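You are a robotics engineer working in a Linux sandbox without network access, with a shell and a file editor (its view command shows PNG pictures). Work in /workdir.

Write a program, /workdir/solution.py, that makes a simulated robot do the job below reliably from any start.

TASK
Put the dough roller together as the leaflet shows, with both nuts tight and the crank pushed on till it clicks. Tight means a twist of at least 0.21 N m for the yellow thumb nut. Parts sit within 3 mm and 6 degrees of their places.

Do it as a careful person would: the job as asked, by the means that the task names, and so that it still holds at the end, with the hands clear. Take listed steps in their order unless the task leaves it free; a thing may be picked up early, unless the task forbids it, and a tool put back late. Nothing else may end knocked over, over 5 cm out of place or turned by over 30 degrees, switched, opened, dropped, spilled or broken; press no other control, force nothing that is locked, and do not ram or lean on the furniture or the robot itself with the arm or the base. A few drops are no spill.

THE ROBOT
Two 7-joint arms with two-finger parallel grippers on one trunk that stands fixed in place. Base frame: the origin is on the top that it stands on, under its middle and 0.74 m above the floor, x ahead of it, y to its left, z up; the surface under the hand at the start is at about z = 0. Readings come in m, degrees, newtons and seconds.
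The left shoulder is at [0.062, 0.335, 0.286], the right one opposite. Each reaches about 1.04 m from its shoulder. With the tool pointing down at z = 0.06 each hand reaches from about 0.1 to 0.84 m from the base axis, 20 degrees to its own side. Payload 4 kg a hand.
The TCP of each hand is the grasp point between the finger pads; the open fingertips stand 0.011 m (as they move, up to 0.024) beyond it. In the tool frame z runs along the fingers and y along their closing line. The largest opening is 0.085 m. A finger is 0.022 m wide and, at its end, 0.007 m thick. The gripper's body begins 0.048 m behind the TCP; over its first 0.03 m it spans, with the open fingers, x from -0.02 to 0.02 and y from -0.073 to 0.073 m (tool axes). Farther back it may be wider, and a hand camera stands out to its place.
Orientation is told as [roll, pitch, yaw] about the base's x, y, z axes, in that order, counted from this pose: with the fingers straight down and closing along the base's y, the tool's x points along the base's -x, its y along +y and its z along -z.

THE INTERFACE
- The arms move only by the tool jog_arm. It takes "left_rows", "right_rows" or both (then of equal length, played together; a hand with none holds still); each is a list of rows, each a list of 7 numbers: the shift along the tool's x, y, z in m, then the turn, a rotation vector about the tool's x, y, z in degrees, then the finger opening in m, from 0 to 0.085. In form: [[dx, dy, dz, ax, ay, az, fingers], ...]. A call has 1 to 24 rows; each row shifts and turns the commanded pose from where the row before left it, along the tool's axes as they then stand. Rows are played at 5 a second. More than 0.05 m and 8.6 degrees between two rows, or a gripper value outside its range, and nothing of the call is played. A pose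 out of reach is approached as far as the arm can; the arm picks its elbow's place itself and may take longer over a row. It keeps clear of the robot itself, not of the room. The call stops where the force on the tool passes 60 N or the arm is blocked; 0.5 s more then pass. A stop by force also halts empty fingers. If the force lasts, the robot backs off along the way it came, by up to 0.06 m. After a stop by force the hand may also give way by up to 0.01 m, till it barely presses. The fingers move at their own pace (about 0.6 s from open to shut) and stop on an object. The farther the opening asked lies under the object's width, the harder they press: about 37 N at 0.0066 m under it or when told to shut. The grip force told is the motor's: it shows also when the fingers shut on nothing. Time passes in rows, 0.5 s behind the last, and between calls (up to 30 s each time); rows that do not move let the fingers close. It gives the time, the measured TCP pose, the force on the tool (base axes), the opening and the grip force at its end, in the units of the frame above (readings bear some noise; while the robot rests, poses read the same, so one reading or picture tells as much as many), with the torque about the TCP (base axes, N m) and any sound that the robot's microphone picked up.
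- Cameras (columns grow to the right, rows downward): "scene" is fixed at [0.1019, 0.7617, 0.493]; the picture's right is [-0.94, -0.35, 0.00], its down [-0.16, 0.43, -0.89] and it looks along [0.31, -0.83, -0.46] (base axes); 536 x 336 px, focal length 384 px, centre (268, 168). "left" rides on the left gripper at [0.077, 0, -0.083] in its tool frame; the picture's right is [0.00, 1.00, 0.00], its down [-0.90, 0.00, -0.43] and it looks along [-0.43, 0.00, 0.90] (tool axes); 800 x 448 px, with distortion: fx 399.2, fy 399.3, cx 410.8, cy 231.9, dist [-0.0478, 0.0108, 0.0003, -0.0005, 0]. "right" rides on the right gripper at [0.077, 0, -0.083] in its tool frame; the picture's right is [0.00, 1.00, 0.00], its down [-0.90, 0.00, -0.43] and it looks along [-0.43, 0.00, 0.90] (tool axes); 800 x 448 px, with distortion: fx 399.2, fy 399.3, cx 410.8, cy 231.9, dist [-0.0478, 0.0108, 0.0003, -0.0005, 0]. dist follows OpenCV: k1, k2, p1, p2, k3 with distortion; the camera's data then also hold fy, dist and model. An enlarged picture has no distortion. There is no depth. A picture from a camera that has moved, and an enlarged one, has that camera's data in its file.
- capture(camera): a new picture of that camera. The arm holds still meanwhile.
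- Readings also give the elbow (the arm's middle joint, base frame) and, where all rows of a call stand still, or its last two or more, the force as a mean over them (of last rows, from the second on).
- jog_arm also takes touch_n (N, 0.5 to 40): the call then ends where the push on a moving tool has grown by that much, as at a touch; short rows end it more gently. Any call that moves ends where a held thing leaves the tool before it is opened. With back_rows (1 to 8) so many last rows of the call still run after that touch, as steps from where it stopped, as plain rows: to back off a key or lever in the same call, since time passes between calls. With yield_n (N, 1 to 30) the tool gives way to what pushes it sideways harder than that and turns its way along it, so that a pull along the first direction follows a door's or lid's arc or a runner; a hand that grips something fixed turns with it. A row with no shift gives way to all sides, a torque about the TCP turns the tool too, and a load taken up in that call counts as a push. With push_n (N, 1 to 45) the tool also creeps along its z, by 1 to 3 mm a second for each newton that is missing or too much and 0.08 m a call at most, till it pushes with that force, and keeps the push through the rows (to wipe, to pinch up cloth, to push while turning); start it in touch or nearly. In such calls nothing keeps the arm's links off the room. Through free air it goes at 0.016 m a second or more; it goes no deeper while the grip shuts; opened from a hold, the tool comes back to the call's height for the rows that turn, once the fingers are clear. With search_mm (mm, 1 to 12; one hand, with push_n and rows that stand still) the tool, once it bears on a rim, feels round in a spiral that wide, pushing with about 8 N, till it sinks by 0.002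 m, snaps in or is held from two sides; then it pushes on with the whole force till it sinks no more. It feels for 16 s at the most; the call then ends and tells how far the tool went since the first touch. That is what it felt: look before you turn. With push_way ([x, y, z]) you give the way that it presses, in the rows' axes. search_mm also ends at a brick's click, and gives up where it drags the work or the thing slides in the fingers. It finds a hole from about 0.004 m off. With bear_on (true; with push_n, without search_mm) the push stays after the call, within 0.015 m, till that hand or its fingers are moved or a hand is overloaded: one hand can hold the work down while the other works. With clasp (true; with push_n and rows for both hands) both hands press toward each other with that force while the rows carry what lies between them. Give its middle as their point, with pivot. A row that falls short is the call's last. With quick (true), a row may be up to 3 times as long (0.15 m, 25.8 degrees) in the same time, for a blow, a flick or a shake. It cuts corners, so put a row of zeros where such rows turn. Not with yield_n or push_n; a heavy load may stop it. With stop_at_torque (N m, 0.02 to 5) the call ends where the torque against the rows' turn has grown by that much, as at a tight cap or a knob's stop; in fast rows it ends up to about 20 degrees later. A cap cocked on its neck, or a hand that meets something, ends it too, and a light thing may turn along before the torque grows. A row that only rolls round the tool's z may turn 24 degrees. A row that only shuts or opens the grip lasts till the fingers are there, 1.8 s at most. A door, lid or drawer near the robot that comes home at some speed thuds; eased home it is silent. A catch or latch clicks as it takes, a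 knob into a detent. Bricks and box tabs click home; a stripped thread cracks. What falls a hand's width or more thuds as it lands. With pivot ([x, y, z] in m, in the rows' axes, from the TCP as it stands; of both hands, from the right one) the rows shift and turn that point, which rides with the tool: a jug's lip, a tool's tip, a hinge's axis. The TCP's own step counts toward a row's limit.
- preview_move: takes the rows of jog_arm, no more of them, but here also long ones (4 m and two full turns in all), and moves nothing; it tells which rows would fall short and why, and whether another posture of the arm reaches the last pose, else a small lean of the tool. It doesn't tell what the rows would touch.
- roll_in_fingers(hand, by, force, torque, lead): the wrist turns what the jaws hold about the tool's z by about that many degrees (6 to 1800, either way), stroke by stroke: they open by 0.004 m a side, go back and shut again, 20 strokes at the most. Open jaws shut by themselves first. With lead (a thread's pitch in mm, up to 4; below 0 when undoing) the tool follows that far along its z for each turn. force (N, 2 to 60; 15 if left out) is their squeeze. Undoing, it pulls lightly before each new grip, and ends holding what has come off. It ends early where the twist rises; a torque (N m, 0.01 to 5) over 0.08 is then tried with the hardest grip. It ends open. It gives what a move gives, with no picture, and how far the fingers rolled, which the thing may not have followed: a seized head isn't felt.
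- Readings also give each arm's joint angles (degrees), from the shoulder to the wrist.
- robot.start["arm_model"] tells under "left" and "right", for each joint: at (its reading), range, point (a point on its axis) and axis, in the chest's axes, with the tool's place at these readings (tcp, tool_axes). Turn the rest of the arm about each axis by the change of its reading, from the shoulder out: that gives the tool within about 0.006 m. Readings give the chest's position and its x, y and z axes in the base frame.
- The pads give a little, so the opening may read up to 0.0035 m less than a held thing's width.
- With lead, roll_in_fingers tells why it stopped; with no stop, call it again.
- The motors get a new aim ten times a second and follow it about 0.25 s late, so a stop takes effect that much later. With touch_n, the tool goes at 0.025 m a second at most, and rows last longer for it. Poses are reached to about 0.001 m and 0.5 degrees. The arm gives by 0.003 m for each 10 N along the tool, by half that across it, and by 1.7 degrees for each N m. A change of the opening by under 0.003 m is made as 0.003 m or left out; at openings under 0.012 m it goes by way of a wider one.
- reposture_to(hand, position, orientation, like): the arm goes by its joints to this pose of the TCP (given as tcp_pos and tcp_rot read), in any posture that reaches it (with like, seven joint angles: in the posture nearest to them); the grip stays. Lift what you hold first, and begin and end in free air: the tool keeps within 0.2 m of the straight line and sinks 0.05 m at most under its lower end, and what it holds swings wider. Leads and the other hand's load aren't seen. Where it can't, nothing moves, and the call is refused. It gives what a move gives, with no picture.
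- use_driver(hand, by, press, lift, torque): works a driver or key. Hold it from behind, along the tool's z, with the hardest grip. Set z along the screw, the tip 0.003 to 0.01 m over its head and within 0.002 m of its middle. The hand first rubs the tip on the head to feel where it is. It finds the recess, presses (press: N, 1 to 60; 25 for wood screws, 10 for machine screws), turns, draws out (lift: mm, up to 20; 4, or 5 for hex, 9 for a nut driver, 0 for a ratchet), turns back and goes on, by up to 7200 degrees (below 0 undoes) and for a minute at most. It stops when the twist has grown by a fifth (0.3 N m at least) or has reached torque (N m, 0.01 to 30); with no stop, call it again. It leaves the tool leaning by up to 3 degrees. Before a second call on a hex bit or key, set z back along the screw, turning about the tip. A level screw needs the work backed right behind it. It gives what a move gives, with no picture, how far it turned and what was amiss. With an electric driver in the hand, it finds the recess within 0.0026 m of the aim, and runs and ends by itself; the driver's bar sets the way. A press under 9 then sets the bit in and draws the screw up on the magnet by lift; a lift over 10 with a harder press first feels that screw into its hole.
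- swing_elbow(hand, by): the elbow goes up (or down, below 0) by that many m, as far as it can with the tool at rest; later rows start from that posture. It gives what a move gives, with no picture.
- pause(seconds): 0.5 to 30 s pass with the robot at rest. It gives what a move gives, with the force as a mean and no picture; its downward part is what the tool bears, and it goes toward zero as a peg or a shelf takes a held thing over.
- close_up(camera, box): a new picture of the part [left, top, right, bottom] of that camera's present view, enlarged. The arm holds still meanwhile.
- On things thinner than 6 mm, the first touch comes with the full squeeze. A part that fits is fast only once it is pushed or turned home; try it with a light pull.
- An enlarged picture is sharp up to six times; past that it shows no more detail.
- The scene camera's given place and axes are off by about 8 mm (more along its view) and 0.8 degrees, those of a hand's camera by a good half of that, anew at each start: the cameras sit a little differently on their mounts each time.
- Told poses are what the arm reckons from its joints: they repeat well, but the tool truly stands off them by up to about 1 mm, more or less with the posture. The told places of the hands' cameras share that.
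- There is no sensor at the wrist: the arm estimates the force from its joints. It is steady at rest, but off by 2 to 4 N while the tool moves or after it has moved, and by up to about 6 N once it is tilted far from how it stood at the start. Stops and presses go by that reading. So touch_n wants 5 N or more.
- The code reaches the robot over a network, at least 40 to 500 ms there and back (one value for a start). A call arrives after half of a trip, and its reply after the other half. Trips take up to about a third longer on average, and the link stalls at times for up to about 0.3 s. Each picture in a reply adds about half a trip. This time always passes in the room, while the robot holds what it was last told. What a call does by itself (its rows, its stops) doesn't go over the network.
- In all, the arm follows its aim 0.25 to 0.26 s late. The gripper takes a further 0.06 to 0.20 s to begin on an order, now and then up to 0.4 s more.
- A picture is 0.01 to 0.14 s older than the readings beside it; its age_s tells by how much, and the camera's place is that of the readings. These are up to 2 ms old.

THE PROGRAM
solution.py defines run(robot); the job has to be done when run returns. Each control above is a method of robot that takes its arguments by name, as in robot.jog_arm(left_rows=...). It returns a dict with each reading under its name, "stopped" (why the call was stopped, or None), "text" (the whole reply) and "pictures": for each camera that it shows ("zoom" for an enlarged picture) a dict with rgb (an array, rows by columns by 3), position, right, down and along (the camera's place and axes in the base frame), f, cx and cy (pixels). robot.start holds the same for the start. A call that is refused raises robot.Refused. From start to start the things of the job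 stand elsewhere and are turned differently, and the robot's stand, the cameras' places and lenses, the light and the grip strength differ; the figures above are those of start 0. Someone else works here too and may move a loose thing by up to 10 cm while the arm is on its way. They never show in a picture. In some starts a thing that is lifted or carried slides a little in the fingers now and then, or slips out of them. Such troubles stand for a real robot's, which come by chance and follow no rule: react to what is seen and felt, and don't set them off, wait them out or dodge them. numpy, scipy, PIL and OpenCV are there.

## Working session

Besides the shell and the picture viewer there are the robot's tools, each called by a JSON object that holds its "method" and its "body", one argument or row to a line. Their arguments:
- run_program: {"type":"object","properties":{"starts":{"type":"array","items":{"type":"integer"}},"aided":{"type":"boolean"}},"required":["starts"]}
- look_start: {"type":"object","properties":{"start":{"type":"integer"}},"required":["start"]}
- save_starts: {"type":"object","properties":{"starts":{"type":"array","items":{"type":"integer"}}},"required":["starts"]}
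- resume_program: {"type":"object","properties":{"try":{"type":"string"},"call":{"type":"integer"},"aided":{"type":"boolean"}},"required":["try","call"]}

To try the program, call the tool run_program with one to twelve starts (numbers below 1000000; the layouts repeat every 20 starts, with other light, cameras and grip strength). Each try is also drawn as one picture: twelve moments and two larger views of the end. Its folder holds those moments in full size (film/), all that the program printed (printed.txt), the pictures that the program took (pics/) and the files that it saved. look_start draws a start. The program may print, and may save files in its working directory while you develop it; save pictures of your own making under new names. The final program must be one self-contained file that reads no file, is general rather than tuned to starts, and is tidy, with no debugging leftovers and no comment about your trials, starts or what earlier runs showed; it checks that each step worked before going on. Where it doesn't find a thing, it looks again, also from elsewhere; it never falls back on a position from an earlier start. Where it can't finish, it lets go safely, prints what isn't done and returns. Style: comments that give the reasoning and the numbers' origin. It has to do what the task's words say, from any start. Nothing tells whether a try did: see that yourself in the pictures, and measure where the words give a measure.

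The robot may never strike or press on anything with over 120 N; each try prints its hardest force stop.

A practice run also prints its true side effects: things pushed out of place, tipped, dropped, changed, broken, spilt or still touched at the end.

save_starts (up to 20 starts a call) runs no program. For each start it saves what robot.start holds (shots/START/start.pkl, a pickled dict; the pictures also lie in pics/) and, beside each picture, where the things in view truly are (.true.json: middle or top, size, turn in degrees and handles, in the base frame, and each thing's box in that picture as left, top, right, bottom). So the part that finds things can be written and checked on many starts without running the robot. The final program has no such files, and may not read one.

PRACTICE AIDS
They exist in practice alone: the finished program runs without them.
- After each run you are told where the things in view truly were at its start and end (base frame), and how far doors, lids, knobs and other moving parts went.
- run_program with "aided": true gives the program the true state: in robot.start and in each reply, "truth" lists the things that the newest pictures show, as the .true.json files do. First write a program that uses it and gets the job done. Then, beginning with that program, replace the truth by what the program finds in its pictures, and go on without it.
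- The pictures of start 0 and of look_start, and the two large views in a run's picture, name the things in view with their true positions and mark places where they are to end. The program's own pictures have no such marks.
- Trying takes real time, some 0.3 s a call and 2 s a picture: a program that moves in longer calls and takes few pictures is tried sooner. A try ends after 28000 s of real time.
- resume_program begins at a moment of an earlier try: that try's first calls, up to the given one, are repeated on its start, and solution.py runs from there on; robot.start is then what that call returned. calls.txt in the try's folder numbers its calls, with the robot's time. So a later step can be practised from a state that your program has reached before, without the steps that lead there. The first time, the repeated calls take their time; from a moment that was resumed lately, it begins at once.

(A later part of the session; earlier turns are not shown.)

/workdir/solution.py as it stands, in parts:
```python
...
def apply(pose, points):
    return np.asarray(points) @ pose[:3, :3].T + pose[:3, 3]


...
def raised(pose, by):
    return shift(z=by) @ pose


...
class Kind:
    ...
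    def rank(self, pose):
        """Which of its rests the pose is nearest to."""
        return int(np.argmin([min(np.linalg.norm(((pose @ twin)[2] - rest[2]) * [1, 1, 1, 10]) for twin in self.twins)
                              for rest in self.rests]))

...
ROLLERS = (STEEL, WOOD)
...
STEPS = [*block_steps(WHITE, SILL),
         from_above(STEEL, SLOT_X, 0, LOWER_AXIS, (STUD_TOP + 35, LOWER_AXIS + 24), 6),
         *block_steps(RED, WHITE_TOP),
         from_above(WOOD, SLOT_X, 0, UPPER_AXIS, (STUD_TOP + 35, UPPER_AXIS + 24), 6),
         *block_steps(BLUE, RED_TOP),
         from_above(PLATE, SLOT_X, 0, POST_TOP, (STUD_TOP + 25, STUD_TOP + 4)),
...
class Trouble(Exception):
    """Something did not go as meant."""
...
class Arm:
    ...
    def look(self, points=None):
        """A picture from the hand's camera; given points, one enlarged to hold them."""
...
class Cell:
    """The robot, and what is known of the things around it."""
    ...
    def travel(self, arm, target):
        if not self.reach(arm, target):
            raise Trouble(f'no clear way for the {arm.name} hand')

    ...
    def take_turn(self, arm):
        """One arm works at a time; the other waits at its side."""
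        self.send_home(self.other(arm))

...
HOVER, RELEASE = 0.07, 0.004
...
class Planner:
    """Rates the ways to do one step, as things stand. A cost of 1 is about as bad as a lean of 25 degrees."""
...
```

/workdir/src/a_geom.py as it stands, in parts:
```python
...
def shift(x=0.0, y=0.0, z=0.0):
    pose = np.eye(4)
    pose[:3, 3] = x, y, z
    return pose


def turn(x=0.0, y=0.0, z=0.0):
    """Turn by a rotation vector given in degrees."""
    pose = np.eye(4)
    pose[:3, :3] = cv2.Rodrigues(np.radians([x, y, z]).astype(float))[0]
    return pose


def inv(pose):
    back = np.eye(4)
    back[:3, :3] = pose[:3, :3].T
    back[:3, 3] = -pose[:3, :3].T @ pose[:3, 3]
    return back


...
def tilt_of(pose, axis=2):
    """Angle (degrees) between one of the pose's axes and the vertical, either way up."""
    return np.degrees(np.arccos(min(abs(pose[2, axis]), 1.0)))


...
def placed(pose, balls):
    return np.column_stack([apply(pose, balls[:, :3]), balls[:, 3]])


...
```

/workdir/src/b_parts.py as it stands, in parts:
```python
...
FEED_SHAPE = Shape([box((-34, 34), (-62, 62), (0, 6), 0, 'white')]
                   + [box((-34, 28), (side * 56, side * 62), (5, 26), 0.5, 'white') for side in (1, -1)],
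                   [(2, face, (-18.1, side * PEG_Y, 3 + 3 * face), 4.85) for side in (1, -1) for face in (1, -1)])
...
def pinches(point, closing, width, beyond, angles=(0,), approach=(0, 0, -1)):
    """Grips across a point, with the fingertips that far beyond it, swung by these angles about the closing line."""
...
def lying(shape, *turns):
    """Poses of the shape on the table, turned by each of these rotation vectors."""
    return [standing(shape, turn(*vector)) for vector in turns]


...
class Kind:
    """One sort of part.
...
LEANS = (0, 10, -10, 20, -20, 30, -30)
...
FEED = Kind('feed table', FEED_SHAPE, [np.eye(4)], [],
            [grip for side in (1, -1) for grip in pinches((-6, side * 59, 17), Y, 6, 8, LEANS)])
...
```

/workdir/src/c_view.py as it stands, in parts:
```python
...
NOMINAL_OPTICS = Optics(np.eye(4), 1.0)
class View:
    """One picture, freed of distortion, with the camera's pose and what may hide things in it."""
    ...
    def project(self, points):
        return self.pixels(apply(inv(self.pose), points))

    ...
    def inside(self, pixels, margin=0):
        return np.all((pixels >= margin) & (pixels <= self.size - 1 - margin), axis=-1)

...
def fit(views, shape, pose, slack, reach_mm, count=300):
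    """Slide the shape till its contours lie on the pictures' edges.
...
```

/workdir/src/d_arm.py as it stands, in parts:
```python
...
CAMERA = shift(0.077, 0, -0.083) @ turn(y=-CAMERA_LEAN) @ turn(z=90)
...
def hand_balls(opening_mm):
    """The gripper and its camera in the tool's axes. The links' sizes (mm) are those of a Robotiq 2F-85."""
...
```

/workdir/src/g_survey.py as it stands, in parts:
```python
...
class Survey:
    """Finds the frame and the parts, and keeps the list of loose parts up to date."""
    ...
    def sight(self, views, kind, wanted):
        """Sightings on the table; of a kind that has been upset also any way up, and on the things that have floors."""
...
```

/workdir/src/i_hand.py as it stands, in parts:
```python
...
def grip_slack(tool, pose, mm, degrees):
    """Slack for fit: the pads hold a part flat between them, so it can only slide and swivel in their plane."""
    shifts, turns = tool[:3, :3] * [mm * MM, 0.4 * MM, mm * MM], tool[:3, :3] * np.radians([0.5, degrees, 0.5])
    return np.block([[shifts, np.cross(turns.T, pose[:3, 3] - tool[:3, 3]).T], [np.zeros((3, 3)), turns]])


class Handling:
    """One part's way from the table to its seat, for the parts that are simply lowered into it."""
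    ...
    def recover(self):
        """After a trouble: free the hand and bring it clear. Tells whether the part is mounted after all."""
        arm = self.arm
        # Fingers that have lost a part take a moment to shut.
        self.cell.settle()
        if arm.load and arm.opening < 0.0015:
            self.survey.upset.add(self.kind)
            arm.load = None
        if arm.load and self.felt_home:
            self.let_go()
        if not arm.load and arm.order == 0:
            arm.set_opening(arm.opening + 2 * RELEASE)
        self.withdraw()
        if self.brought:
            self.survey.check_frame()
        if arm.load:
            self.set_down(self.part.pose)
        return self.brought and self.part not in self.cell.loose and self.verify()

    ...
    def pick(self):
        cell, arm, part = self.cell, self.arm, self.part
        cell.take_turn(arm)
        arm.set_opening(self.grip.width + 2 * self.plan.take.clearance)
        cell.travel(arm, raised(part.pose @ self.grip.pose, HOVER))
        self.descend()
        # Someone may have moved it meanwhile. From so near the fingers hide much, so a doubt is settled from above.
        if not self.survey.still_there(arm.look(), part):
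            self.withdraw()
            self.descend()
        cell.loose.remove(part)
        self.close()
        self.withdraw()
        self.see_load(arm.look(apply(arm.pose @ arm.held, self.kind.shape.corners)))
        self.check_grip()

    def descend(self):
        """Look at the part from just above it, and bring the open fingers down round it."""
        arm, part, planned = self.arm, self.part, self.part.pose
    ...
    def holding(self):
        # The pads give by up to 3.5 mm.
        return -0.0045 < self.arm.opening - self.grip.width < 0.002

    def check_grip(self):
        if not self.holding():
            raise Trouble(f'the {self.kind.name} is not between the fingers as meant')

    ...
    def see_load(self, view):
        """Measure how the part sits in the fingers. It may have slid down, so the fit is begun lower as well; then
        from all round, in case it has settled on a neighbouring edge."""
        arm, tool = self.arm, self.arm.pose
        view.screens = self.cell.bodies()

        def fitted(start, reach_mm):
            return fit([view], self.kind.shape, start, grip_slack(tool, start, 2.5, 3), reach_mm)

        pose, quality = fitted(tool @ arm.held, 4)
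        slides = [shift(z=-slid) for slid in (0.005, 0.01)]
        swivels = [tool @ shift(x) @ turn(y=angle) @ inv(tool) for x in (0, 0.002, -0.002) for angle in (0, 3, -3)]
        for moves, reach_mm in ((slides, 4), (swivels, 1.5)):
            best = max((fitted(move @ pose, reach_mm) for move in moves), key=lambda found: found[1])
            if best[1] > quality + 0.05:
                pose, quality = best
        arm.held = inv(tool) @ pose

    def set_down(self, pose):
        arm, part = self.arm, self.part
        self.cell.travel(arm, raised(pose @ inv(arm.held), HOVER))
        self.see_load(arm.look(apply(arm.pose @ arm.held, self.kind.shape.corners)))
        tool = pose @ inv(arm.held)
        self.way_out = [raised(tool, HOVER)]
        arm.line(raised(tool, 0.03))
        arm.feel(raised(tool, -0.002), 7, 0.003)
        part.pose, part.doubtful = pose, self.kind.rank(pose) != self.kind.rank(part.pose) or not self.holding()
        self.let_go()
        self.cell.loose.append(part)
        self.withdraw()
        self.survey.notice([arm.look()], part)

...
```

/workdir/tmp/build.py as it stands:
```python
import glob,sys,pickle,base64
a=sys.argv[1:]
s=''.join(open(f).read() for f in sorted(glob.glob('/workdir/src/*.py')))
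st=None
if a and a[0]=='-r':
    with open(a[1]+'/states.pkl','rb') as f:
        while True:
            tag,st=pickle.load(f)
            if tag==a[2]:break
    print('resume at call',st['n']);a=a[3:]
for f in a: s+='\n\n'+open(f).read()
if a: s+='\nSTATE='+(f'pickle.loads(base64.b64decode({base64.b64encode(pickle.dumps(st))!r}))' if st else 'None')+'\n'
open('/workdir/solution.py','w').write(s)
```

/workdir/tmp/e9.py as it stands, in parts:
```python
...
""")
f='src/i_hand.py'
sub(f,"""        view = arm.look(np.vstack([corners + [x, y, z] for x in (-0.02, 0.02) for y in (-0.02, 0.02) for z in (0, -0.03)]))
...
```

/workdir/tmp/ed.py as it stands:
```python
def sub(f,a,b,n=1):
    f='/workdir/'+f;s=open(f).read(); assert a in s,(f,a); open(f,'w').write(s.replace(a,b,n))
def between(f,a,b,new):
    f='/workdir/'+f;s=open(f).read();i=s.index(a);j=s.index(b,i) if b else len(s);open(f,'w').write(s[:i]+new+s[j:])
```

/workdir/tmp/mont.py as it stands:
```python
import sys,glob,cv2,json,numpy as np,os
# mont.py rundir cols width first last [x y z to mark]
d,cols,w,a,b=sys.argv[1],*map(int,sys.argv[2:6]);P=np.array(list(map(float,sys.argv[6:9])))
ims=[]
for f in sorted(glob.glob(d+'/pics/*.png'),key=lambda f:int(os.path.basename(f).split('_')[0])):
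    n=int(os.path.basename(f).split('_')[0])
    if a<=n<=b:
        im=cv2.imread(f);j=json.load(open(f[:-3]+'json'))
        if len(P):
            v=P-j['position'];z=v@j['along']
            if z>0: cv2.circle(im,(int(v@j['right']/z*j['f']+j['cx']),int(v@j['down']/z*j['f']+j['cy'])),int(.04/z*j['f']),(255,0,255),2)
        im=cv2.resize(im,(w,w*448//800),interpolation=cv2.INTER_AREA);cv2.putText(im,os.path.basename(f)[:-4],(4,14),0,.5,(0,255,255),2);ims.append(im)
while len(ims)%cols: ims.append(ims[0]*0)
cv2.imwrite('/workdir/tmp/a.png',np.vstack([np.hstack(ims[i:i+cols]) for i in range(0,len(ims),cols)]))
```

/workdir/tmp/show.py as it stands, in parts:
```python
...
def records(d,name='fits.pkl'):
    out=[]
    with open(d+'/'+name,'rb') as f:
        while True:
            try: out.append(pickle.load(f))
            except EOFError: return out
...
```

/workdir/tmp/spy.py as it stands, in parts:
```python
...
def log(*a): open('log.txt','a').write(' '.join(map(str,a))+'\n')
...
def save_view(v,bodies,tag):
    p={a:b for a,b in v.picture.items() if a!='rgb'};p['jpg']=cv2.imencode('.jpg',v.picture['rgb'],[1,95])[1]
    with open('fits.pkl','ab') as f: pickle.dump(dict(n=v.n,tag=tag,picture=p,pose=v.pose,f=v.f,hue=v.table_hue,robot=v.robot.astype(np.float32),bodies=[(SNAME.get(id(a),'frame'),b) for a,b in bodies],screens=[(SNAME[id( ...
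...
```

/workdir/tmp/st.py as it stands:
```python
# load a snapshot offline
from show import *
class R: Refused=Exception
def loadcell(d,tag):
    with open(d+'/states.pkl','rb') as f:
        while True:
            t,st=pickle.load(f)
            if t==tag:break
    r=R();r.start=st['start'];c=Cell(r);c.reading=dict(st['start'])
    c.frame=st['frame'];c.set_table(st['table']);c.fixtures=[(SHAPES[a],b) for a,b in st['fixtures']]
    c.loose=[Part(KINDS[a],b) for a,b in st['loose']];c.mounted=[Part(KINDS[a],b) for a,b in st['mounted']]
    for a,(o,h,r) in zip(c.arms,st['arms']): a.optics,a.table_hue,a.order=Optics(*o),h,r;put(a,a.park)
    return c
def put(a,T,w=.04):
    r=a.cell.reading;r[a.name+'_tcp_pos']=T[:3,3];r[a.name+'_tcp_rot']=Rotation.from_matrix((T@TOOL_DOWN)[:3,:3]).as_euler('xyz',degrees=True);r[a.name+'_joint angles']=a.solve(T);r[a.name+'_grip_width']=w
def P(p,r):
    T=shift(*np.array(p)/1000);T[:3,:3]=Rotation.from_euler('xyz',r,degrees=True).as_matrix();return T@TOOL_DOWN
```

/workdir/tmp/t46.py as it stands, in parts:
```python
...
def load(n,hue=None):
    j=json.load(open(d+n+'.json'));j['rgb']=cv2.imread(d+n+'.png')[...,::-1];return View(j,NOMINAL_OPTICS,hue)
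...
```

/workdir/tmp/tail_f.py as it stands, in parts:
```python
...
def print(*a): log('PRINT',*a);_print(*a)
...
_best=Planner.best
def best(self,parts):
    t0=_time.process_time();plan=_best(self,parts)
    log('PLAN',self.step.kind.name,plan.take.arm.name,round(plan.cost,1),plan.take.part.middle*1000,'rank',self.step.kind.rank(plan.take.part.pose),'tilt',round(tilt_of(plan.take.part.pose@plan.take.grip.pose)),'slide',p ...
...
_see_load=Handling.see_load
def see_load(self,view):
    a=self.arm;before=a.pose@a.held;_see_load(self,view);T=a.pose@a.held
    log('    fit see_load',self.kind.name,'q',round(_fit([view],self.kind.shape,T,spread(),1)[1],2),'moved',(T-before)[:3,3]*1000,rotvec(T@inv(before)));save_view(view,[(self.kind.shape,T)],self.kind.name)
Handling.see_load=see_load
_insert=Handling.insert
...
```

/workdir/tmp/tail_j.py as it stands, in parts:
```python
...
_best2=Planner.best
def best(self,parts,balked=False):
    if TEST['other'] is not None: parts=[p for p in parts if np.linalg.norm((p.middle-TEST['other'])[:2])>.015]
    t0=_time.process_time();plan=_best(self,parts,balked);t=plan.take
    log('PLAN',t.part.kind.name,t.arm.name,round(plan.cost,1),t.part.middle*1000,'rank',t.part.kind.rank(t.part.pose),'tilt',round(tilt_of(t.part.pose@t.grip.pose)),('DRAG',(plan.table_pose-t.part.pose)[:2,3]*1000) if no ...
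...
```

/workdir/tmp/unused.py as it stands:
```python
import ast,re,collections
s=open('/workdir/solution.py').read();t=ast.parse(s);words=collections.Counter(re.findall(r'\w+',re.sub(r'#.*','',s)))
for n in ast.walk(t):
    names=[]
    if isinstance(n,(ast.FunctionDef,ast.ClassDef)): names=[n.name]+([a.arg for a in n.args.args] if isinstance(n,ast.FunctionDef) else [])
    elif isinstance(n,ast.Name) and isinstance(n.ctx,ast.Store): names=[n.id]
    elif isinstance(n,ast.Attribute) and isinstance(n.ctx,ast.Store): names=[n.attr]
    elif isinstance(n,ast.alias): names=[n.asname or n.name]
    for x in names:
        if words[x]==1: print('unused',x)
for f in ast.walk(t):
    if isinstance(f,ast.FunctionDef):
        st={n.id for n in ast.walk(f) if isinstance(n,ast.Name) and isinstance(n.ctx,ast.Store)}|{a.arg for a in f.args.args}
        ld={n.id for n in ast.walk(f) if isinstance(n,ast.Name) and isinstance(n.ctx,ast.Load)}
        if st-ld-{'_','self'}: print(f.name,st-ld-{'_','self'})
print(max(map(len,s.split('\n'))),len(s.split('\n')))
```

```bash
cd /workdir; python3 - <<'E'
import glob,re,collections,numpy as np
Q=collections.defaultdict(list)
for f in glob.glob('runs/02[3-9]*/log.txt')+glob.glob('runs/03*/log.txt'):
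    for m in re.finditer(r'fit see_load ([a-z ]+) q ([\d.]+)',open(f).read()): Q[m[1]].append((float(m[2]),f[5:17]))
for k,v in Q.items():
    q=np.array([a for a,_ in v]);print(k,len(q),np.percentile(q,[1,5,25,50]).round(2),sorted(v)[:4])
E
cat > tmp/t68.py <<'E'
from st import *
d='/workdir/runs/039_start527/pics/'
for n in ('633_zoom','637_zoom'):
    p=json.load(open(d+n+'.json'));p['rgb']=cv2.imread(d+n+'.png')[...,::-1]
    v=View(p,NOMINAL_OPTICS,np.zeros(2));T=v.told@inv(CAMERA);B=placed(T,hand_balls(6));v.robot=B[np.linalg.norm(B[:,:3]-v.told[:3,3],axis=1)>B[:,3]+.02];v.screens=[]
    gr=[g for g in FEED.grips if tilt_of(g.pose)<1 and (T@inv(g.pose))[0,0]>.9 and (T@inv(g.pose))[1,3]>T[1,3]][0]
    print(n,[(a,round(fit([v],FEED_SHAPE,S,grip_slack(T,S,2.5,3),4)[1],2)) for a in range(-60,61,10) for S in [T@shift(z=.012)@turn(y=a)@shift(z=-.012)@inv(gr.pose)]])
E
python3 tmp/t68.py | sed 's/np.float64//g'; sed -n '/^def fit/,/^def calibrate/p' src/c_view.py
```

```text
white block 239 [0.37 0.53 0.69 0.74] [(0.23, '035_start122'), (0.36, '023_start109'), (0.37, '023_start111'), (0.38, '023_start110')]
steel roller 99 [0.49 0.55 0.66 0.74] [(0.4, '023_start107'), (0.49, '024_start112'), (0.51, '023_start111'), (0.53, '023_start110')]
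red block 209 [0.63 0.7  0.8  0.83] [(0.48, '026_start122'), (0.62, '026_start123'), (0.63, '023_start109'), (0.63, '026_start123')]
wooden roller 105 [0.38 0.46 0.57 0.65] [(0.38, '024_start114'), (0.38, '026_start122'), (0.39, '024_start113'), (0.4, '025_start118')]
blue block 200 [0.49 0.72 0.8  0.82] [(0.39, '023_start109'), (0.46, '024_start113'), (0.49, '025_start118'), (0.55, '023_start111')]
top plate 93 [0.53 0.62 0.71 0.74] [(0.52, '024_start112'), (0.53, '024_start112'), (0.58, '024_start112'), (0.6, '026_start122')]
thumb nut 211 [0.58 0.6  0.63 0.66] [(0.55, '026_start125'), (0.57, '023_start111'), (0.58, '023_start111'), (0.58, '035_start120')]
feed table 123 [0.57 0.62 0.74 0.79] [(0.01, '026_start121'), (0.57, '026_start129'), (0.57, '026_start129'), (0.58, '026_start129')]
crank 132 [0.55 0.58 0.65 0.68] [(0.52, '031_start309'), (0.55, '025_start118'), (0.56, '025_start116'), (0.56, '025_start119')]
633_zoom [(-60, 0.17), (-50, 0.09), (-40, 0.31), (-30, 0.27), (-20, 0.32), (-10, 0.27), (0, 0.19), (10, 0.14), (20, 0.13), (30, 0.29), (40, 0.32), (50, 0.05), (60, 0.04)]
637_zoom [(-60, 0.12), (-50, 0.18), (-40, 0.32), (-30, 0.29), (-20, 0.07), (-10, 0.07), (0, 0.09), (10, 0.09), (20, 0.09), (30, 0.19), (40, 0.42), (50, 0.27), (60, 0.21)]
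def fit(views, shape, pose, slack, reach_mm, count=300):
    """Slide the shape till its contours lie on the pictures' edges.

    slack holds how far the pose is expected to be off, as a 6 x n matrix whose columns are nudges of one standard
    deviation; reach_mm is how far edges are first looked for. Returns the pose and the share of the contour (0..1)
    that lies on a clear edge."""
    start, weights = pose, np.zeros(slack.shape[1])
    per_mm = [view.f * MM / max(apply(inv(view.pose) @ pose, shape.middle)[2], 0.03) for view in views]
    reaches = [reach_mm]
    while reaches[-1] * max(per_mm) > 3:
        reaches.append(reaches[-1] / 2)
    for reach in reaches + reaches[-1:]:
        spans = [max(reach * k, 2.5) for k in per_mm]
        matches = [Match(view, shape, pose, span, count) for view, span in zip(views, spans)]
        if sum(len(match.points) for match in matches) < 12:
            return pose, 0.0
        for narrowing in (0.7, 0.5, 0.35, 0.35):
            normal, pull = np.eye(len(weights)), -weights
            for match, span in zip(matches, spans):
                gaps, belief = match.misfit(pose, span * narrowing)
                rows = match.gradient(pose) @ slack
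                # Neighbouring points err together, so each counts as if it were as uncertain as the search is wide.
                weighted = rows * (belief / (0.6 * span) ** 2)[:, None]
                normal, pull = normal + weighted.T @ rows, pull + weighted.T @ gaps
            weights = weights + np.linalg.solve(normal, pull)
            pose = nudged(start, slack @ weights)
    belief = np.concatenate([match.misfit(pose, max(1.5, 0.5 * k))[1] for match, k in zip(matches, per_mm)])
    return pose, float(belief.mean())


def spread(xy_mm=0.0, z_mm=0.0, tilt=0.0, yaw=0.0):
    """Slack for fit: level shift, height, tilt and turn about the vertical (degrees)."""
    return np.diag([xy_mm * MM, xy_mm * MM, z_mm * MM, *np.radians([tilt, tilt, yaw])])


def calibrate(views, shape, poses):
```

```bash
cd /workdir; L=runs/026_start121/log.txt; n=$(grep -n 'see_load feed table q 0.01' $L | cut -d: -f1); sed -n "$((n-7)),$((n+8))p" $L | cut -c1-190; echo; L=runs/035_start122/log.txt; n=$(grep -n 'see_load white block q 0.23' $L | cut -d: -f1); sed -n "$((n-3)),$((n+3))p" $L | cut -c1-190
```

```text
    notice 0.2s ['feed :0.78'] lost [] new [] shifted []
  #486 t1353 jog l 2  [ 102.1 -159.3   78. ] [  0.    0.  140.2] F [ 0.  -0.5 -0.5] M [0.11 0.08 0.05] w 26.0 0.1 J  
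  #487 t1356 jog l 9 {'touch_n': 10} [ 101.1 -158.5   33.2] [  0.    0.  140.2] F [-0.2  0.  -0.4] M [-0.02  0.03  0.12] w 26.0 0.0 J  
  #489 capture {'camera': 'left'}
  #490 t1360 jog l 2  [ 101.1 -158.5   33.3] [  0.1   0.  140.2] F [-0.1  0.2 -0.2] M [-0.06  0.06  0.11] w 6.1 32.9 J  
  #491 t1362 jog l 7  [ 100.8 -159.7  113.3] [ -0.1  -0.2 140.6] F [ 1.1 -1.1  1.8] M [0.12 0.16 0.14] w 0.0 16.7 J  {'heard': 'thud'}
  #493 close_up {'camera': 'left', 'box': [0, 179, 409, 409]}
    fit see_load feed table q 0.01 moved [ 0.34 -0.28 -0.03] [-0.16 -0.19 -0.02]
PRINT Trouble: the feed table is not between the fingers as meant.
  #494 t1365 jog l 2  [ 100.8 -159.7  112.8] [ -0.1  -0.2 140.6] F [ 1.2 -1.1  1.9] M [0.12 0.17 0.13] w 8.0 0.1 J  
  #495 t1368 rep l   [263.4  27.9 307.7] [ -0.3  -0.1 150.6] F [ 0.3 -0.3  0.1] M [-0.02  0.12  0.05] w 8.0 0.0 J [ 56   8   0  97   0  75 -27] 
  #496 t1370 rep l   [210.4 251.6 420.2] [  0.2   0.2 160.8] F [-0.4  0.  -0.1] M [-0.02  0.1   0.13] w 8.0 0.2 J [ 27 -20   0 101   0  98  -8] 
  #497 t1372 rep l   [283.7 335.4 413.7] [  0.    0.3 170.3] F [-0.3 -0.9  0.4] M [ 0.15 -0.06  0.19] w 8.0 0.1 J [ -1 -12   0  98   0  95  11] 
  #498 t1374 rep l   [300.2 469.2 400.1] [  0.2   0.  179.9] F [ 0.5 -1.4 -0.4] M [0.23 0.23 0.15] w 8.0 0.1 J [-28  -5   2  94   0  91  30] 
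  #499 t1378 rep r   [ 283.2 -244.6  307.7] [  5.    2.9 178.3] F [-0.2 -3.3 -1.8] M [ 0.46 -0.06  0.12] w 44.1 0.0 J [ 29  -9   1 115   6  74 -32] 
  #500 t1382 rep r   [ 124.2 -159.2  223.2] [  0.   10.5 179.8] F [-0.3 -1.5 -1. ] M [ 0.41 -0.21  0.21] w 44.1 0.1 J [ 82 -13  -4 135  12  57 -92] 

  #97 t240 jog r 2  [202.6 350.3  34.4] [  0.4 -20.  152. ] F [-0.6  0.4  0.8] M [-0.2  -0.19  0.21] w 23.6 31.1 J  
  #98 t243 jog r 7  [202.  350.3 115.1] [ -0.2 -20.  152.2] F [-1.8  0.5 -0.1] M [ 0.01 -0.39 -0.02] w 21.2 1.7 J  
  #100 close_up {'camera': 'right', 'box': [309, 234, 514, 349]}
    fit see_load white block q 0.23 moved [ 1.58 -0.85 -8.93] [-0.24 -0.27 -0.03]
PRINT Trouble: the white block is not between the fingers as meant.
  #101 t247 jog r 2  [202.2 350.6 115.4] [ -0.1 -20.  151.8] F [-2.4  0.7 -0.8] M [-0.33 -0.45 -0.05] w 8.0 0.1 J  
  #102 t250 rep r   [453.9  97.8 264.5] [ -8.8 -11.2 163.3] F [-2.6  2.  -0.1] M [-0.43 -0.45  0.08] w 8.0 0.1 J [ 40  38   2  62 -15  80 -54] 
```

```bash
cd /workdir/tmp && python3 - <<'E'
from ed import *
f='src/i_hand.py'
sub(f,'''        if arm.load:
            self.set_down(self.part.pose)
''','''        if arm.load:
            self.put_back()
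''')
sub(f,'''        from all round, in case it has settled on a neighbouring edge."""''',
'''        from all round, in case it has settled on a neighbouring edge. Tells whether it still sits about as taken."""''')
sub(f,'''        arm.held = inv(tool) @ pose

    def set_down(self, pose):
        arm, part = self.arm, self.part
        self.cell.travel(arm, raised(pose @ inv(arm.held), HOVER))
        self.see_load(arm.look(apply(arm.pose @ arm.held, self.kind.shape.corners)))
''','''        # A tenth of an outline falls on edges by chance; where the part truly is, more than a third does.
        if quality < 0.2:
            return False
        arm.held = inv(tool) @ pose
        return True

    def put_back(self):
        """Set the part down where it came from or, if there is no way to there, on a free spot."""
        cell, arm, pose = self.cell, self.arm, self.part.pose
        cell.take_turn(arm)
        if cell.route(arm, raised(pose @ inv(arm.held), HOVER)) is None:
            rest = self.kind.rests[-1 if self.kind in ROLLERS else self.kind.rank(pose)]
            layings = Planner(cell, self.step, collections.Counter()).layings(self.plan.take, rest)
            pose = min(layings, key=lambda laying: laying[0], default=(0, pose))[1]
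        self.set_down(pose)

    def set_down(self, pose):
        arm, part = self.arm, self.part
        self.cell.travel(arm, raised(pose @ inv(arm.held), HOVER))
        straight = self.see_load(arm.look(apply(arm.pose @ arm.held, self.kind.shape.corners)))
''')
sub(f,'''        part.pose, part.doubtful = pose, self.kind.rank(pose) != self.kind.rank(part.pose) or not self.holding()
''','''        part.doubtful = self.kind.rank(pose) != self.kind.rank(part.pose) or not (straight and self.holding())
        part.pose = pose
''')
sub(f,'''        self.check_grip()
        self.see_load(view)
''','''        self.check_grip()
        if not self.see_load(view):
            raise Trouble(f'the {self.kind.name} has turned in the fingers')
''')
sub('tmp/tail_f.py',"a=self.arm;before=a.pose@a.held;_see_load(self,view);","a=self.arm;before=a.pose@a.held;ok=_see_load(self,view);")
sub('tmp/tail_f.py',"save_view(view,[(self.kind.shape,T)],self.kind.name)\n","save_view(view,[(self.kind.shape,T)],self.kind.name);return ok\n")
sub('tmp/tail_f.py',"def best(self,parts):\n    t0=_time.process_time();plan=_best(self,parts)","def best(self,parts,balked=False):\n    t0=_time.process_time();plan=_best(self,parts,balked)")
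E
cat > /workdir/tmp/tail_k.py <<'E'
# practice only: each part's first approach is broken off at the frame, so that it has to be put back and taken again;
# for every other step the way back to its old place is declared blocked
BROKEN=set();BLOCK=dict(on=False)
_seat_approach=Handling.approach
def approach(self):
    _seat_approach(self)
    if id(self.step) not in BROKEN:
        BROKEN.add(id(self.step));i=[s is self.step for s in STEPS].index(True)
        BLOCK['next']=(i+int(abs(SPY.start['left_tcp_pos'][0])*1e4))%2==0
        log('DROP staged break-off',self.kind.name,self.arm.name,'blocked' if BLOCK['next'] else '');raise Trouble('staged')
Handling.approach=approach
_put_back=Handling.put_back
def put_back(self):
    BLOCK['on']=BLOCK.pop('next',False);self.cell.take_turn(self.arm);BLOCK['armed']=BLOCK['on'];was=self.part.middle
    _put_back(self);log('GOT back',self.kind.name,was*1000,'->',self.part.middle*1000,self.part in self.cell.loose,self.part.doubtful)
Handling.put_back=put_back
_route=Cell.route
def route(self,arm,target):
    if BLOCK.pop('armed',False): return None
    return _route(self,arm,target)
Cell.route=route
E
cd /workdir; python3 tmp/build.py; python3 tmp/unused.py; python3 tmp/build.py tmp/spy.py tmp/tail_f.py tmp/tail_k.py; python3 -c "
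import importlib.util as u;s=u.spec_from_file_location('s','solution.py');m=u.module_from_spec(s);s.loader.exec_module(m);print('ok')"
```

```text
unused run
reseat {'pose'}
120 2398
ok
```

{"method": "run_program", "body": {
  "starts": [127,111,113],
  "aided": true
}}

```text
start 127: the program ran to its end; ended at 2727 s after 1203 calls; force stops 0; side effects: none; picture: runs/040_start127/film.png
truly, at the start (base frame, m): white bearing block middle [0.381, 0.163, 0.013], turned 21.0 degrees; white bearing block middle [0.134, 0.09, 0.013], turned 21.0 degrees; red bearing block middle [0.444, 0.295, 0.021], turned 96.0 degrees; red bearing block middle [0.063, 0.103, 0.021], turned 117.0 degrees; blue bearing block middle [0.063, 0.228, 0.015], turned -173.0 degrees; blue bearing block middle [0.122, -0.027, 0.015], turned -107.0 degrees; steel roller middle [0.257, 0.346, 0.034], turned -21.0 degrees; wooden roller middle [0.337, 0.331, 0.034], turned -21.0 degrees; top plate middle [0.278, -0.203, 0.015], turned 83.0 degrees; feed table middle [0.241, -0.055, 0.013], turned 178.0 degrees; crank middle [0.425, -0.248, 0.012], turned -17.0 degrees; yellow thumb nut middle [-0.009, -0.214, 0.009], turned -163.0 degrees; yellow thumb nut middle [0.138, -0.226, 0.009], turned 79.0 degrees; leaflet middle [0.597, 0.058, 0.133], turned -92.0 degrees; roller rest middle [0.3, 0.346, 0.018], turned -111.0 degrees; dough roller frame middle [0.265, 0.11, 0.084], turned -90.0 degrees
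truly, at the end (base frame, m): white bearing block middle [0.286, 0.034, 0.063], turned -90.0 degrees; white bearing block middle [0.285, 0.186, 0.063], turned 90.0 degrees; red bearing block middle [0.285, 0.035, 0.098], turned -89.0 degrees; red bearing block middle [0.285, 0.186, 0.098], turned 90.0 degrees; blue bearing block middle [0.285, 0.035, 0.134], turned 90.0 degrees; blue bearing block middle [0.285, 0.185, 0.134], turned -90.0 degrees; steel roller middle [0.285, 0.095, 0.076], turned -180.0 degrees; wooden roller middle [0.286, 0.11, 0.119], turned 176.0 degrees; top plate middle [0.285, 0.11, 0.165], turned 90.0 degrees; feed table middle [0.223, 0.111, 0.103], turned -90.0 degrees; crank middle [0.285, -0.029, 0.051], turned 179.0 degrees; yellow thumb nut middle [0.307, 0.035, 0.166], turned -62.0 degrees; yellow thumb nut middle [0.263, 0.185, 0.166], turned 76.0 degrees; roller rest middle [0.3, 0.346, 0.018], turned -111.0 degrees
Trouble: the white block lies otherwise than it seemed.
Trouble: staged.
Trouble: staged.
Trouble: staged.
Trouble: staged.
Trouble: staged.
Trouble: staged.
Trouble: staged.
Trouble: staged.
Trouble: staged.
Trouble: staged.
Trouble: staged.
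Trouble: staged.
Trouble: staged.
The dough roller is put together.

start 111: the program ran to its end; ended at 2668 s after 1230 calls; force stops 0; side effects: none; picture: runs/040_start111/film.png
truly, at the start (base frame, m): white bearing block middle [0.08, 0.226, 0.013], turned 62.0 degrees; white bearing block middle [0.447, -0.004, 0.013], turned -111.0 degrees; red bearing block middle [0.244, 0.189, 0.021], turned 158.0 degrees; red bearing block middle [0.181, -0.289, 0.021], turned 166.0 degrees; blue bearing block middle [0.089, 0.047, 0.015], turned 64.0 degrees; blue bearing block middle [0.039, -0.195, 0.015], turned -164.0 degrees; steel roller middle [0.325, 0.196, 0.034], turned 2.0 degrees; wooden roller middle [0.404, 0.213, 0.034], turned 2.0 degrees; top plate middle [0.317, -0.358, 0.015], turned -93.0 degrees; feed table middle [0.426, -0.204, 0.013], turned -88.0 degrees; crank middle [0.464, -0.454, 0.012], turned -36.0 degrees; yellow thumb nut middle [0.394, -0.304, 0.009], turned -88.0 degrees; leaflet middle [0.591, -0.096, 0.133], turned -90.0 degrees; roller rest middle [0.364, 0.212, 0.018], turned -88.0 degrees; dough roller frame middle [0.265, -0.09, 0.084], turned -90.0 degrees
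truly, at the end (base frame, m): white bearing block middle [0.286, -0.165, 0.063], turned 90.0 degrees; white bearing block middle [0.285, -0.014, 0.063], turned 90.0 degrees; red bearing block middle [0.285, -0.014, 0.098], turned 90.0 degrees; red bearing block middle [0.285, -0.165, 0.098], turned 90.0 degrees; blue bearing block middle [0.285, -0.165, 0.134], turned -90.0 degrees; steel roller middle [0.285, -0.106, 0.076], turned -180.0 degrees; wooden roller middle [0.285, -0.09, 0.119], turned 3.0 degrees; top plate middle [0.285, -0.09, 0.165], turned -90.0 degrees; feed table middle [0.222, -0.091, 0.103], turned -90.0 degrees; crank middle [0.285, -0.23, 0.051], turned 179.0 degrees; yellow thumb nut middle [0.306, -0.165, 0.166], turned -40.0 degrees; yellow thumb nut middle [0.263, -0.015, 0.166], turned -84.0 degrees
Trouble: staged.
Trouble: staged.
Trouble: staged.
Trouble: staged.
Trouble: staged.
Trouble: staged.
Trouble: staged.
Trouble: the frame is not where it was.
Trouble: staged.
Trouble: staged.
Trouble: staged.
Trouble: staged.
Trouble: staged.
Trouble: staged.
The dough roller is put together.

start 113: the program ran to its end; ended at 3845 s after 1671 calls; force stops 0; side effects: none; picture: runs/040_start113/film.png
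truly, at the start (base frame, m): white bearing block middle [0.543, 0.28, 0.013], turned 12.0 degrees; white bearing block middle [0.129, 0.101, 0.013], turned -33.0 degrees; red bearing block middle [0.424, 0.235, 0.021], turned -4.0 degrees; red bearing block middle [0.185, 0.087, 0.021], turned -75.0 degrees; blue bearing block middle [0.207, 0.377, 0.015], turned -127.0 degrees; blue bearing block middle [0.138, -0.25, 0.015], turned 153.0 degrees; steel roller middle [0.357, 0.355, 0.034], turned -3.0 degrees; wooden roller middle [0.437, 0.366, 0.034], turned -3.0 degrees; top plate middle [0.191, -0.096, 0.015], turned -164.0 degrees; feed table middle [0.491, -0.278, 0.013], turned -67.0 degrees; crank middle [0.383, -0.103, 0.012], turned 18.0 degrees; yellow thumb nut middle [0.269, -0.224, 0.009], turned 80.0 degrees; yellow thumb nut middle [0.386, -0.193, 0.009], turned 114.0 degrees; roller rest middle [0.397, 0.368, 0.018], turned -93.0 degrees; leaflet middle [0.645, 0.021, 0.133], turned -89.0 degrees; dough roller frame middle [0.315, 0.11, 0.084], turned -90.0 degrees
truly, at the end (base frame, m): white bearing block middle [0.335, 0.185, 0.063], turned -89.0 degrees; white bearing block middle [0.335, 0.034, 0.063], turned -90.0 degrees; red bearing block middle [0.336, 0.185, 0.098], turned -90.0 degrees; red bearing block middle [0.334, 0.035, 0.098], turned 90.0 degrees; blue bearing block middle [0.336, 0.185, 0.134], turned -90.0 degrees; blue bearing block middle [0.335, 0.035, 0.134], turned -91.0 degrees; steel roller middle [0.335, 0.094, 0.076], turned 1.0 degrees; wooden roller middle [0.335, 0.11, 0.119], turned 179.0 degrees; top plate middle [0.336, 0.11, 0.165], turned -90.0 degrees; feed table middle [0.203, 0.105, 0.034], turned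 -76.0 degrees; crank middle [0.383, -0.103, 0.012], turned 18.0 degrees; yellow thumb nut middle [0.314, 0.185, 0.166], turned 37.0 degrees; yellow thumb nut middle [0.357, 0.035, 0.166], turned 119.0 degrees; roller rest middle [0.398, 0.368, 0.018], turned -93.0 degrees
Trouble: staged.
Trouble: staged.
Trouble: staged.
Trouble: staged.
Trouble: staged.
Trouble: the right hand stopped short: stopped in row 6 (right hand): the held thing left the tool; the commanded pose is now the measured one.
Trouble: the right arm stopped on its way: stopped (right hand): the held thing left the tool; the commanded pose is now the measured one.
Trouble: the red block lies otherwise than it seemed.
Trouble: staged.
Trouble: staged.
Trouble: the left arm stopped on its way: stopped (left hand): the held thing left the tool; the commanded pose is now the measured one.
Trouble: the right arm stopped on its way: stopped (right hand): the held thing left the tool; the commanded pose is now the measured one.
Trouble: the blue block lies otherwise than it seemed.
Trouble: the left hand stopped short: stopped in row 6 (left hand): the held thing left the tool; the commanded pose is now the measured one.
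Trouble: staged.
Trouble: the top plate lies otherwise than it seemed.
Trouble: the top plate lies otherwise than it seemed.
Trouble: staged.
Trouble: the fingers met something beside the top plate.
Trouble: staged.
Trouble: staged.
Trouble: staged.
Trouble: the right hand stopped short: stopped in row 6 (right hand): the held thing left the tool; the commanded pose is now the measured one.
Stopped: the feed table is nowhere to be seen. Not mounted: feed table, crank
```

```bash
cd /workdir; cp bak/final_038.py solution.py; mkdir -p bak/ctx10b; cp src/*.py bak/ctx10b/; grep -h -c 'GOT back' runs/040_*/log.txt; L=runs/040_start113/log.txt; n=$(grep -n 'DROP staged break-off feed' $L | cut -d: -f1); tail -n +$n $L | grep -v -E '^  #[0-9]+ t[0-9]+ rep|TEXT|lost \[\] new \[\] shifted \[\]' | cut -c1-170 | head -48; echo; L=runs/040_start111/log.txt; n=$(grep -n 'frame is not where' $L | cut -d: -f1); sed -n "$((n-7)),$((n))p" $L | cut -c1-170
```

```text
14
11
13
DROP staged break-off feed table right 
PRINT Trouble: staged.
  #1493 t3409 jog r 2  [249.4  52.5 138. ] [  -0.1   -0.3 -179.9] F [ 0.7  0.5 -2. ] M [-0.02  0.08 -0.03] w 6.1 37.0 J  
  #1494 t3411 jog r 7  [244.1  52.2 195.6] [  0.2   0.2 179.6] F [ 0.2  1.9 -0.2] M [-0.12  0.08 -0.09] w 0.0 31.0 J  {'stopped': 'stopped in row 6 (right hand): the held
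PRINT Trouble: the right hand stopped short: stopped in row 6 (right hand): the held thing left the tool; the commanded pose is now the measured one.
  #1496 t3414 jog r 2  [244.1  52.2 195.6] [  0.3   0.1 179.5] F [0.1 1.5 0.3] M [-0.07  0.04 -0.07] w 8.1 0.0 J  
  #1499 capture {'camera': 'right'}
  #1502 capture {'camera': 'right'}
  #1505 close_up {'camera': 'right', 'box': [37, 0, 800, 427]}
    fit inspect frame q 0.67 moved [0.05 0.11 0.09] [-0.   -0.01  0.37]
  #1508 close_up {'camera': 'right', 'box': [81, 33, 761, 414]}
    fit inspect frame q 0.65 moved [ 0.1  -0.03 -0.16] [-0.02 -0.04  0.09]
  #1511 close_up {'camera': 'right', 'box': [14, 0, 771, 424]}
    fit inspect frame q 0.63 moved [-0.32  0.74  0.18] [ 0.01 -0.01 -0.18]
  #1515 close_up {'camera': 'right', 'box': [40, 0, 800, 426]}
    fit inspect frame q 0.63 moved [ 2.15 -0.17  0.24] [ 0.01  0.01 -0.  ]
  #1519 close_up {'camera': 'right', 'box': [10, 5, 800, 448]}
    fit inspect frame q 0.74 moved [-1.94  0.25  0.07] [ 0.   -0.01 -0.09]
    VIEW 1505 0.0 0.0
    VIEW 1508 0.0 0.0
    VIEW 1511 0.0 0.0
    VIEW 1515 0.0 0.0
    VIEW 1519 0.0 0.0
INSPECT feed table None frame [315.43 111.82] -0.1
    TRUTH feed table [0.203, 0.105, 0.034] -76.0 90
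    TRUTH dough roller frame [0.315, 0.11, 0.084] -90.0 0
  #1525 capture {'camera': 'left'}
  #1531 capture {'camera': 'right'}
  #1537 capture {'camera': 'left'}
  #1543 capture {'camera': 'right'}
  #1549 capture {'camera': 'left'}
  #1555 capture {'camera': 'right'}
  #1561 capture {'camera': 'left'}
  #1567 capture {'camera': 'right'}
  #1573 capture {'camera': 'left'}
  #1579 capture {'camera': 'right'}
  #1584 capture {'camera': 'left'}
  #1587 capture {'camera': 'left'}
  #1591 capture {'camera': 'right'}
    notice 0.5s ['crank:0.41'] lost [] new [] shifted [('crank', array([-0.3 ,  2.18,  0.  ]))]
  #1595 capture {'camera': 'right'}
  #1600 capture {'camera': 'left'}
  #1606 capture {'camera': 'right'}
    notice 1.1s [] lost [] new [('crank', array([ 384.28, -102.24,   12.07]), 0)] shifted []
  #1612 capture {'camera': 'left'}
  #1618 capture {'camera': 'right'}
  #1624 capture {'camera': 'left'}
  #1630 capture {'camera': 'right'}

    fit see_load blue block q 0.86 moved [0.3  0.15 1.19] [-0.45  0.56 -0.08]
  #658 t1201 rep l   [510.8 236.7 215.6] [  0.1   0.1 179.4] F [-1.3  2.5 -5.2] M [-0.12 -0.12 -0.05] w 23.1 31.4 J [ 11  25  -1  92   0  63 -11] 
  #659 t1204 rep l   [451.2 107.5 320. ] [  0.    0.1 119.6] F [ 0.3  1.9 -3.9] M [ 0.16  0.09 -0.19] w 23.1 32.4 J [29 19 -1 80  0 80 31] 
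  #660 t1209 rep l   [ 283.4 -167.3  217.2] [0.4 0.6 0.2] F [ 0.  -0.5 -0.3] M [ 0.16 -0.02  0.1 ] w 23.1 32.5 J [ 64  36  -3  72   1  72 113] 
  #662 close_up {'camera': 'left', 'box': [164, 146, 635, 409]}
    fit see_load blue block q 0.75 moved [0.76 0.09 0.38] [0.1  0.35 0.09]
    fit see_frame frame q 0.29 moved [ 1.22 -0.89  0.05] [0.01 0.01 0.02]
PRINT Trouble: the frame is not where it was.
```

```bash
cd /workdir; d=runs/040_start113; ls $d/pics | grep png | sort -n | tail -42 | head -14 | tr '\n' ' '; a=$(ls $d/pics | grep png | sort -n | grep zoom | tail -5 | head -1 | cut -d_ -f1); python3 tmp/mont.py $d 3 500 $((a-4)) $((a+16))
```

```text
1542_right.png 1546_zoom.png 1551_zoom.png 1555_zoom.png 1556_right.png 1563_zoom.png 1564_right.png 1573_right.png 1576_right.png 1579_zoom.png 1582_zoom.png 1585_zoom.png 1589_zoom.png 1593_zoom.png 
```

View /workdir/tmp/a.png

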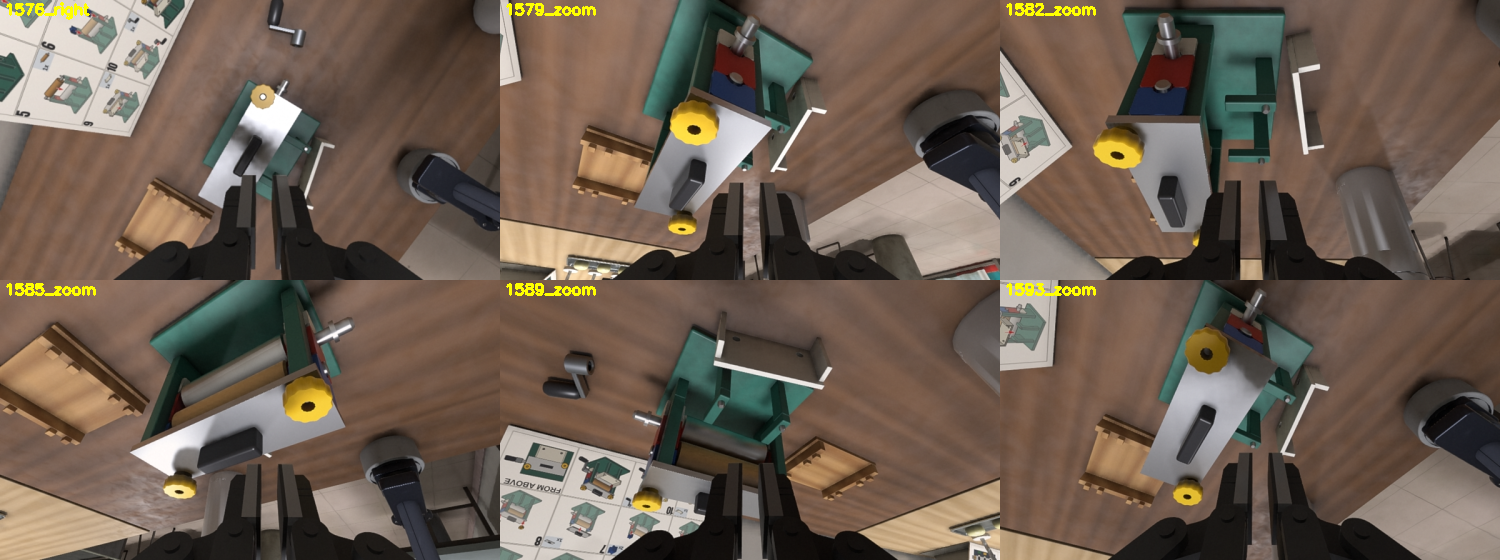

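```bash
cd /workdir/tmp && python3 - <<'E'
from ed import *
between('src/b_parts.py',"FEED = Kind('feed table'","# The crank is held",
'''# The feed table is held by a side wall. It is turned by a wall's faces or ends, or by its edges when upside down. On
# its far edge it leans by 17 degrees, since the walls end 6 mm short of that.
ASLANT = (30, -30, 45, -45, 60, -60)
FEED = Kind('feed table', FEED_SHAPE,
            lying(FEED_SHAPE, (0, 0, 0), (0, -90, 0), (0, 107, 0), (90, 0, 0), (-90, 0, 0), (180, 0, 0)), [],
            [grip for side in (1, -1) for grip in pinches((-6, side * 59, 17), Y, 6, 8, LEANS)],
            [grip for side in (1, -1) for grip in pinches((-3, side * 59, 19), Y, 6, 3, ASLANT)
             + pinches((-3, side * 59, 18), X, 62, 2, ASLANT) + pinches((0, side * 45, 3), X, 68, 8, ASLANT, Z)])
''')
E
cd /workdir; cat > tmp/t69.py <<'E'
from st import *
import time
d='/workdir/runs/040_start113'
R=[r for r in records(d) if r['tag']=='notice' and r['n']>1519]
c=loadcell(d,'s11');c.loose=[p for p in c.loose if p.kind is not FEED];S=Survey(c);S.upset.add(FEED);true=np.array([.203,.105,.034]);V=[]
def mk(r):
    p=dict(r['picture']);p['rgb']=cv2.imdecode(p['jpg'],1);v=View(p,NOMINAL_OPTICS,r['hue']);v.pose,v.f,v.robot=r['pose'],r['f'],r['robot'].astype(float);return v
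for r in R[:14]:
    v=mk(r);t0=time.process_time();f=S.sight([v],FEED,c.on_table)
    print(r['n'],v.inside(v.project(true)),[(round(x.score,2),round(x.sharpness,2),FEED.rank(x.pose),round(np.linalg.norm(apply(x.pose,FEED_SHAPE.middle)-true)*1000)) for x in f],f'{time.process_time()-t0:.0f}s',flush=True)
E
python3 tmp/t69.py | sed 's/np.float64//g'; python3 - <<'E'
import glob,re,numpy as np
q=np.array([float(m[1]) for f in glob.glob('/workdir/runs/02[4-9]*/log.txt')+glob.glob('/workdir/runs/0[34]*/log.txt') for m in re.finditer(r'fit see_frame frame q ([\d.]+)',open(f).read())]);print(len(q),np.sort(q)[:14],np.percentile(q,[1,5,50]))
E
```

```text
1525 True [(np.float32(0.42), 0.6, 1, 1)] 2s
1531 True [(np.float32(0.49), 0.66, 1, 1)] 1s
1537 True [(np.float32(0.41), 0.7, 1, 2)] 1s
1543 True [(np.float32(0.42), 0.63, 1, 2)] 1s
1549 True [(np.float32(0.4), 0.57, 1, 2)] 1s
1555 True [(np.float32(0.36), 0.54, 1, 2)] 2s
1561 True [(np.float32(0.44), 0.57, 1, 2)] 2s
1567 True [] 1s
1573 False [] 0s
1579 False [] 0s
1584 True [(np.float32(0.26), 0.33, 2, 31)] 1s
1587 False [] 0s
1591 False [] 0s
1595 False [] 0s
798 [0.29 0.36 0.45 0.45 0.46 0.46 0.47 0.48 0.48 0.48 0.49 0.49 0.49 0.49] [0.48 0.55 0.77]
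```

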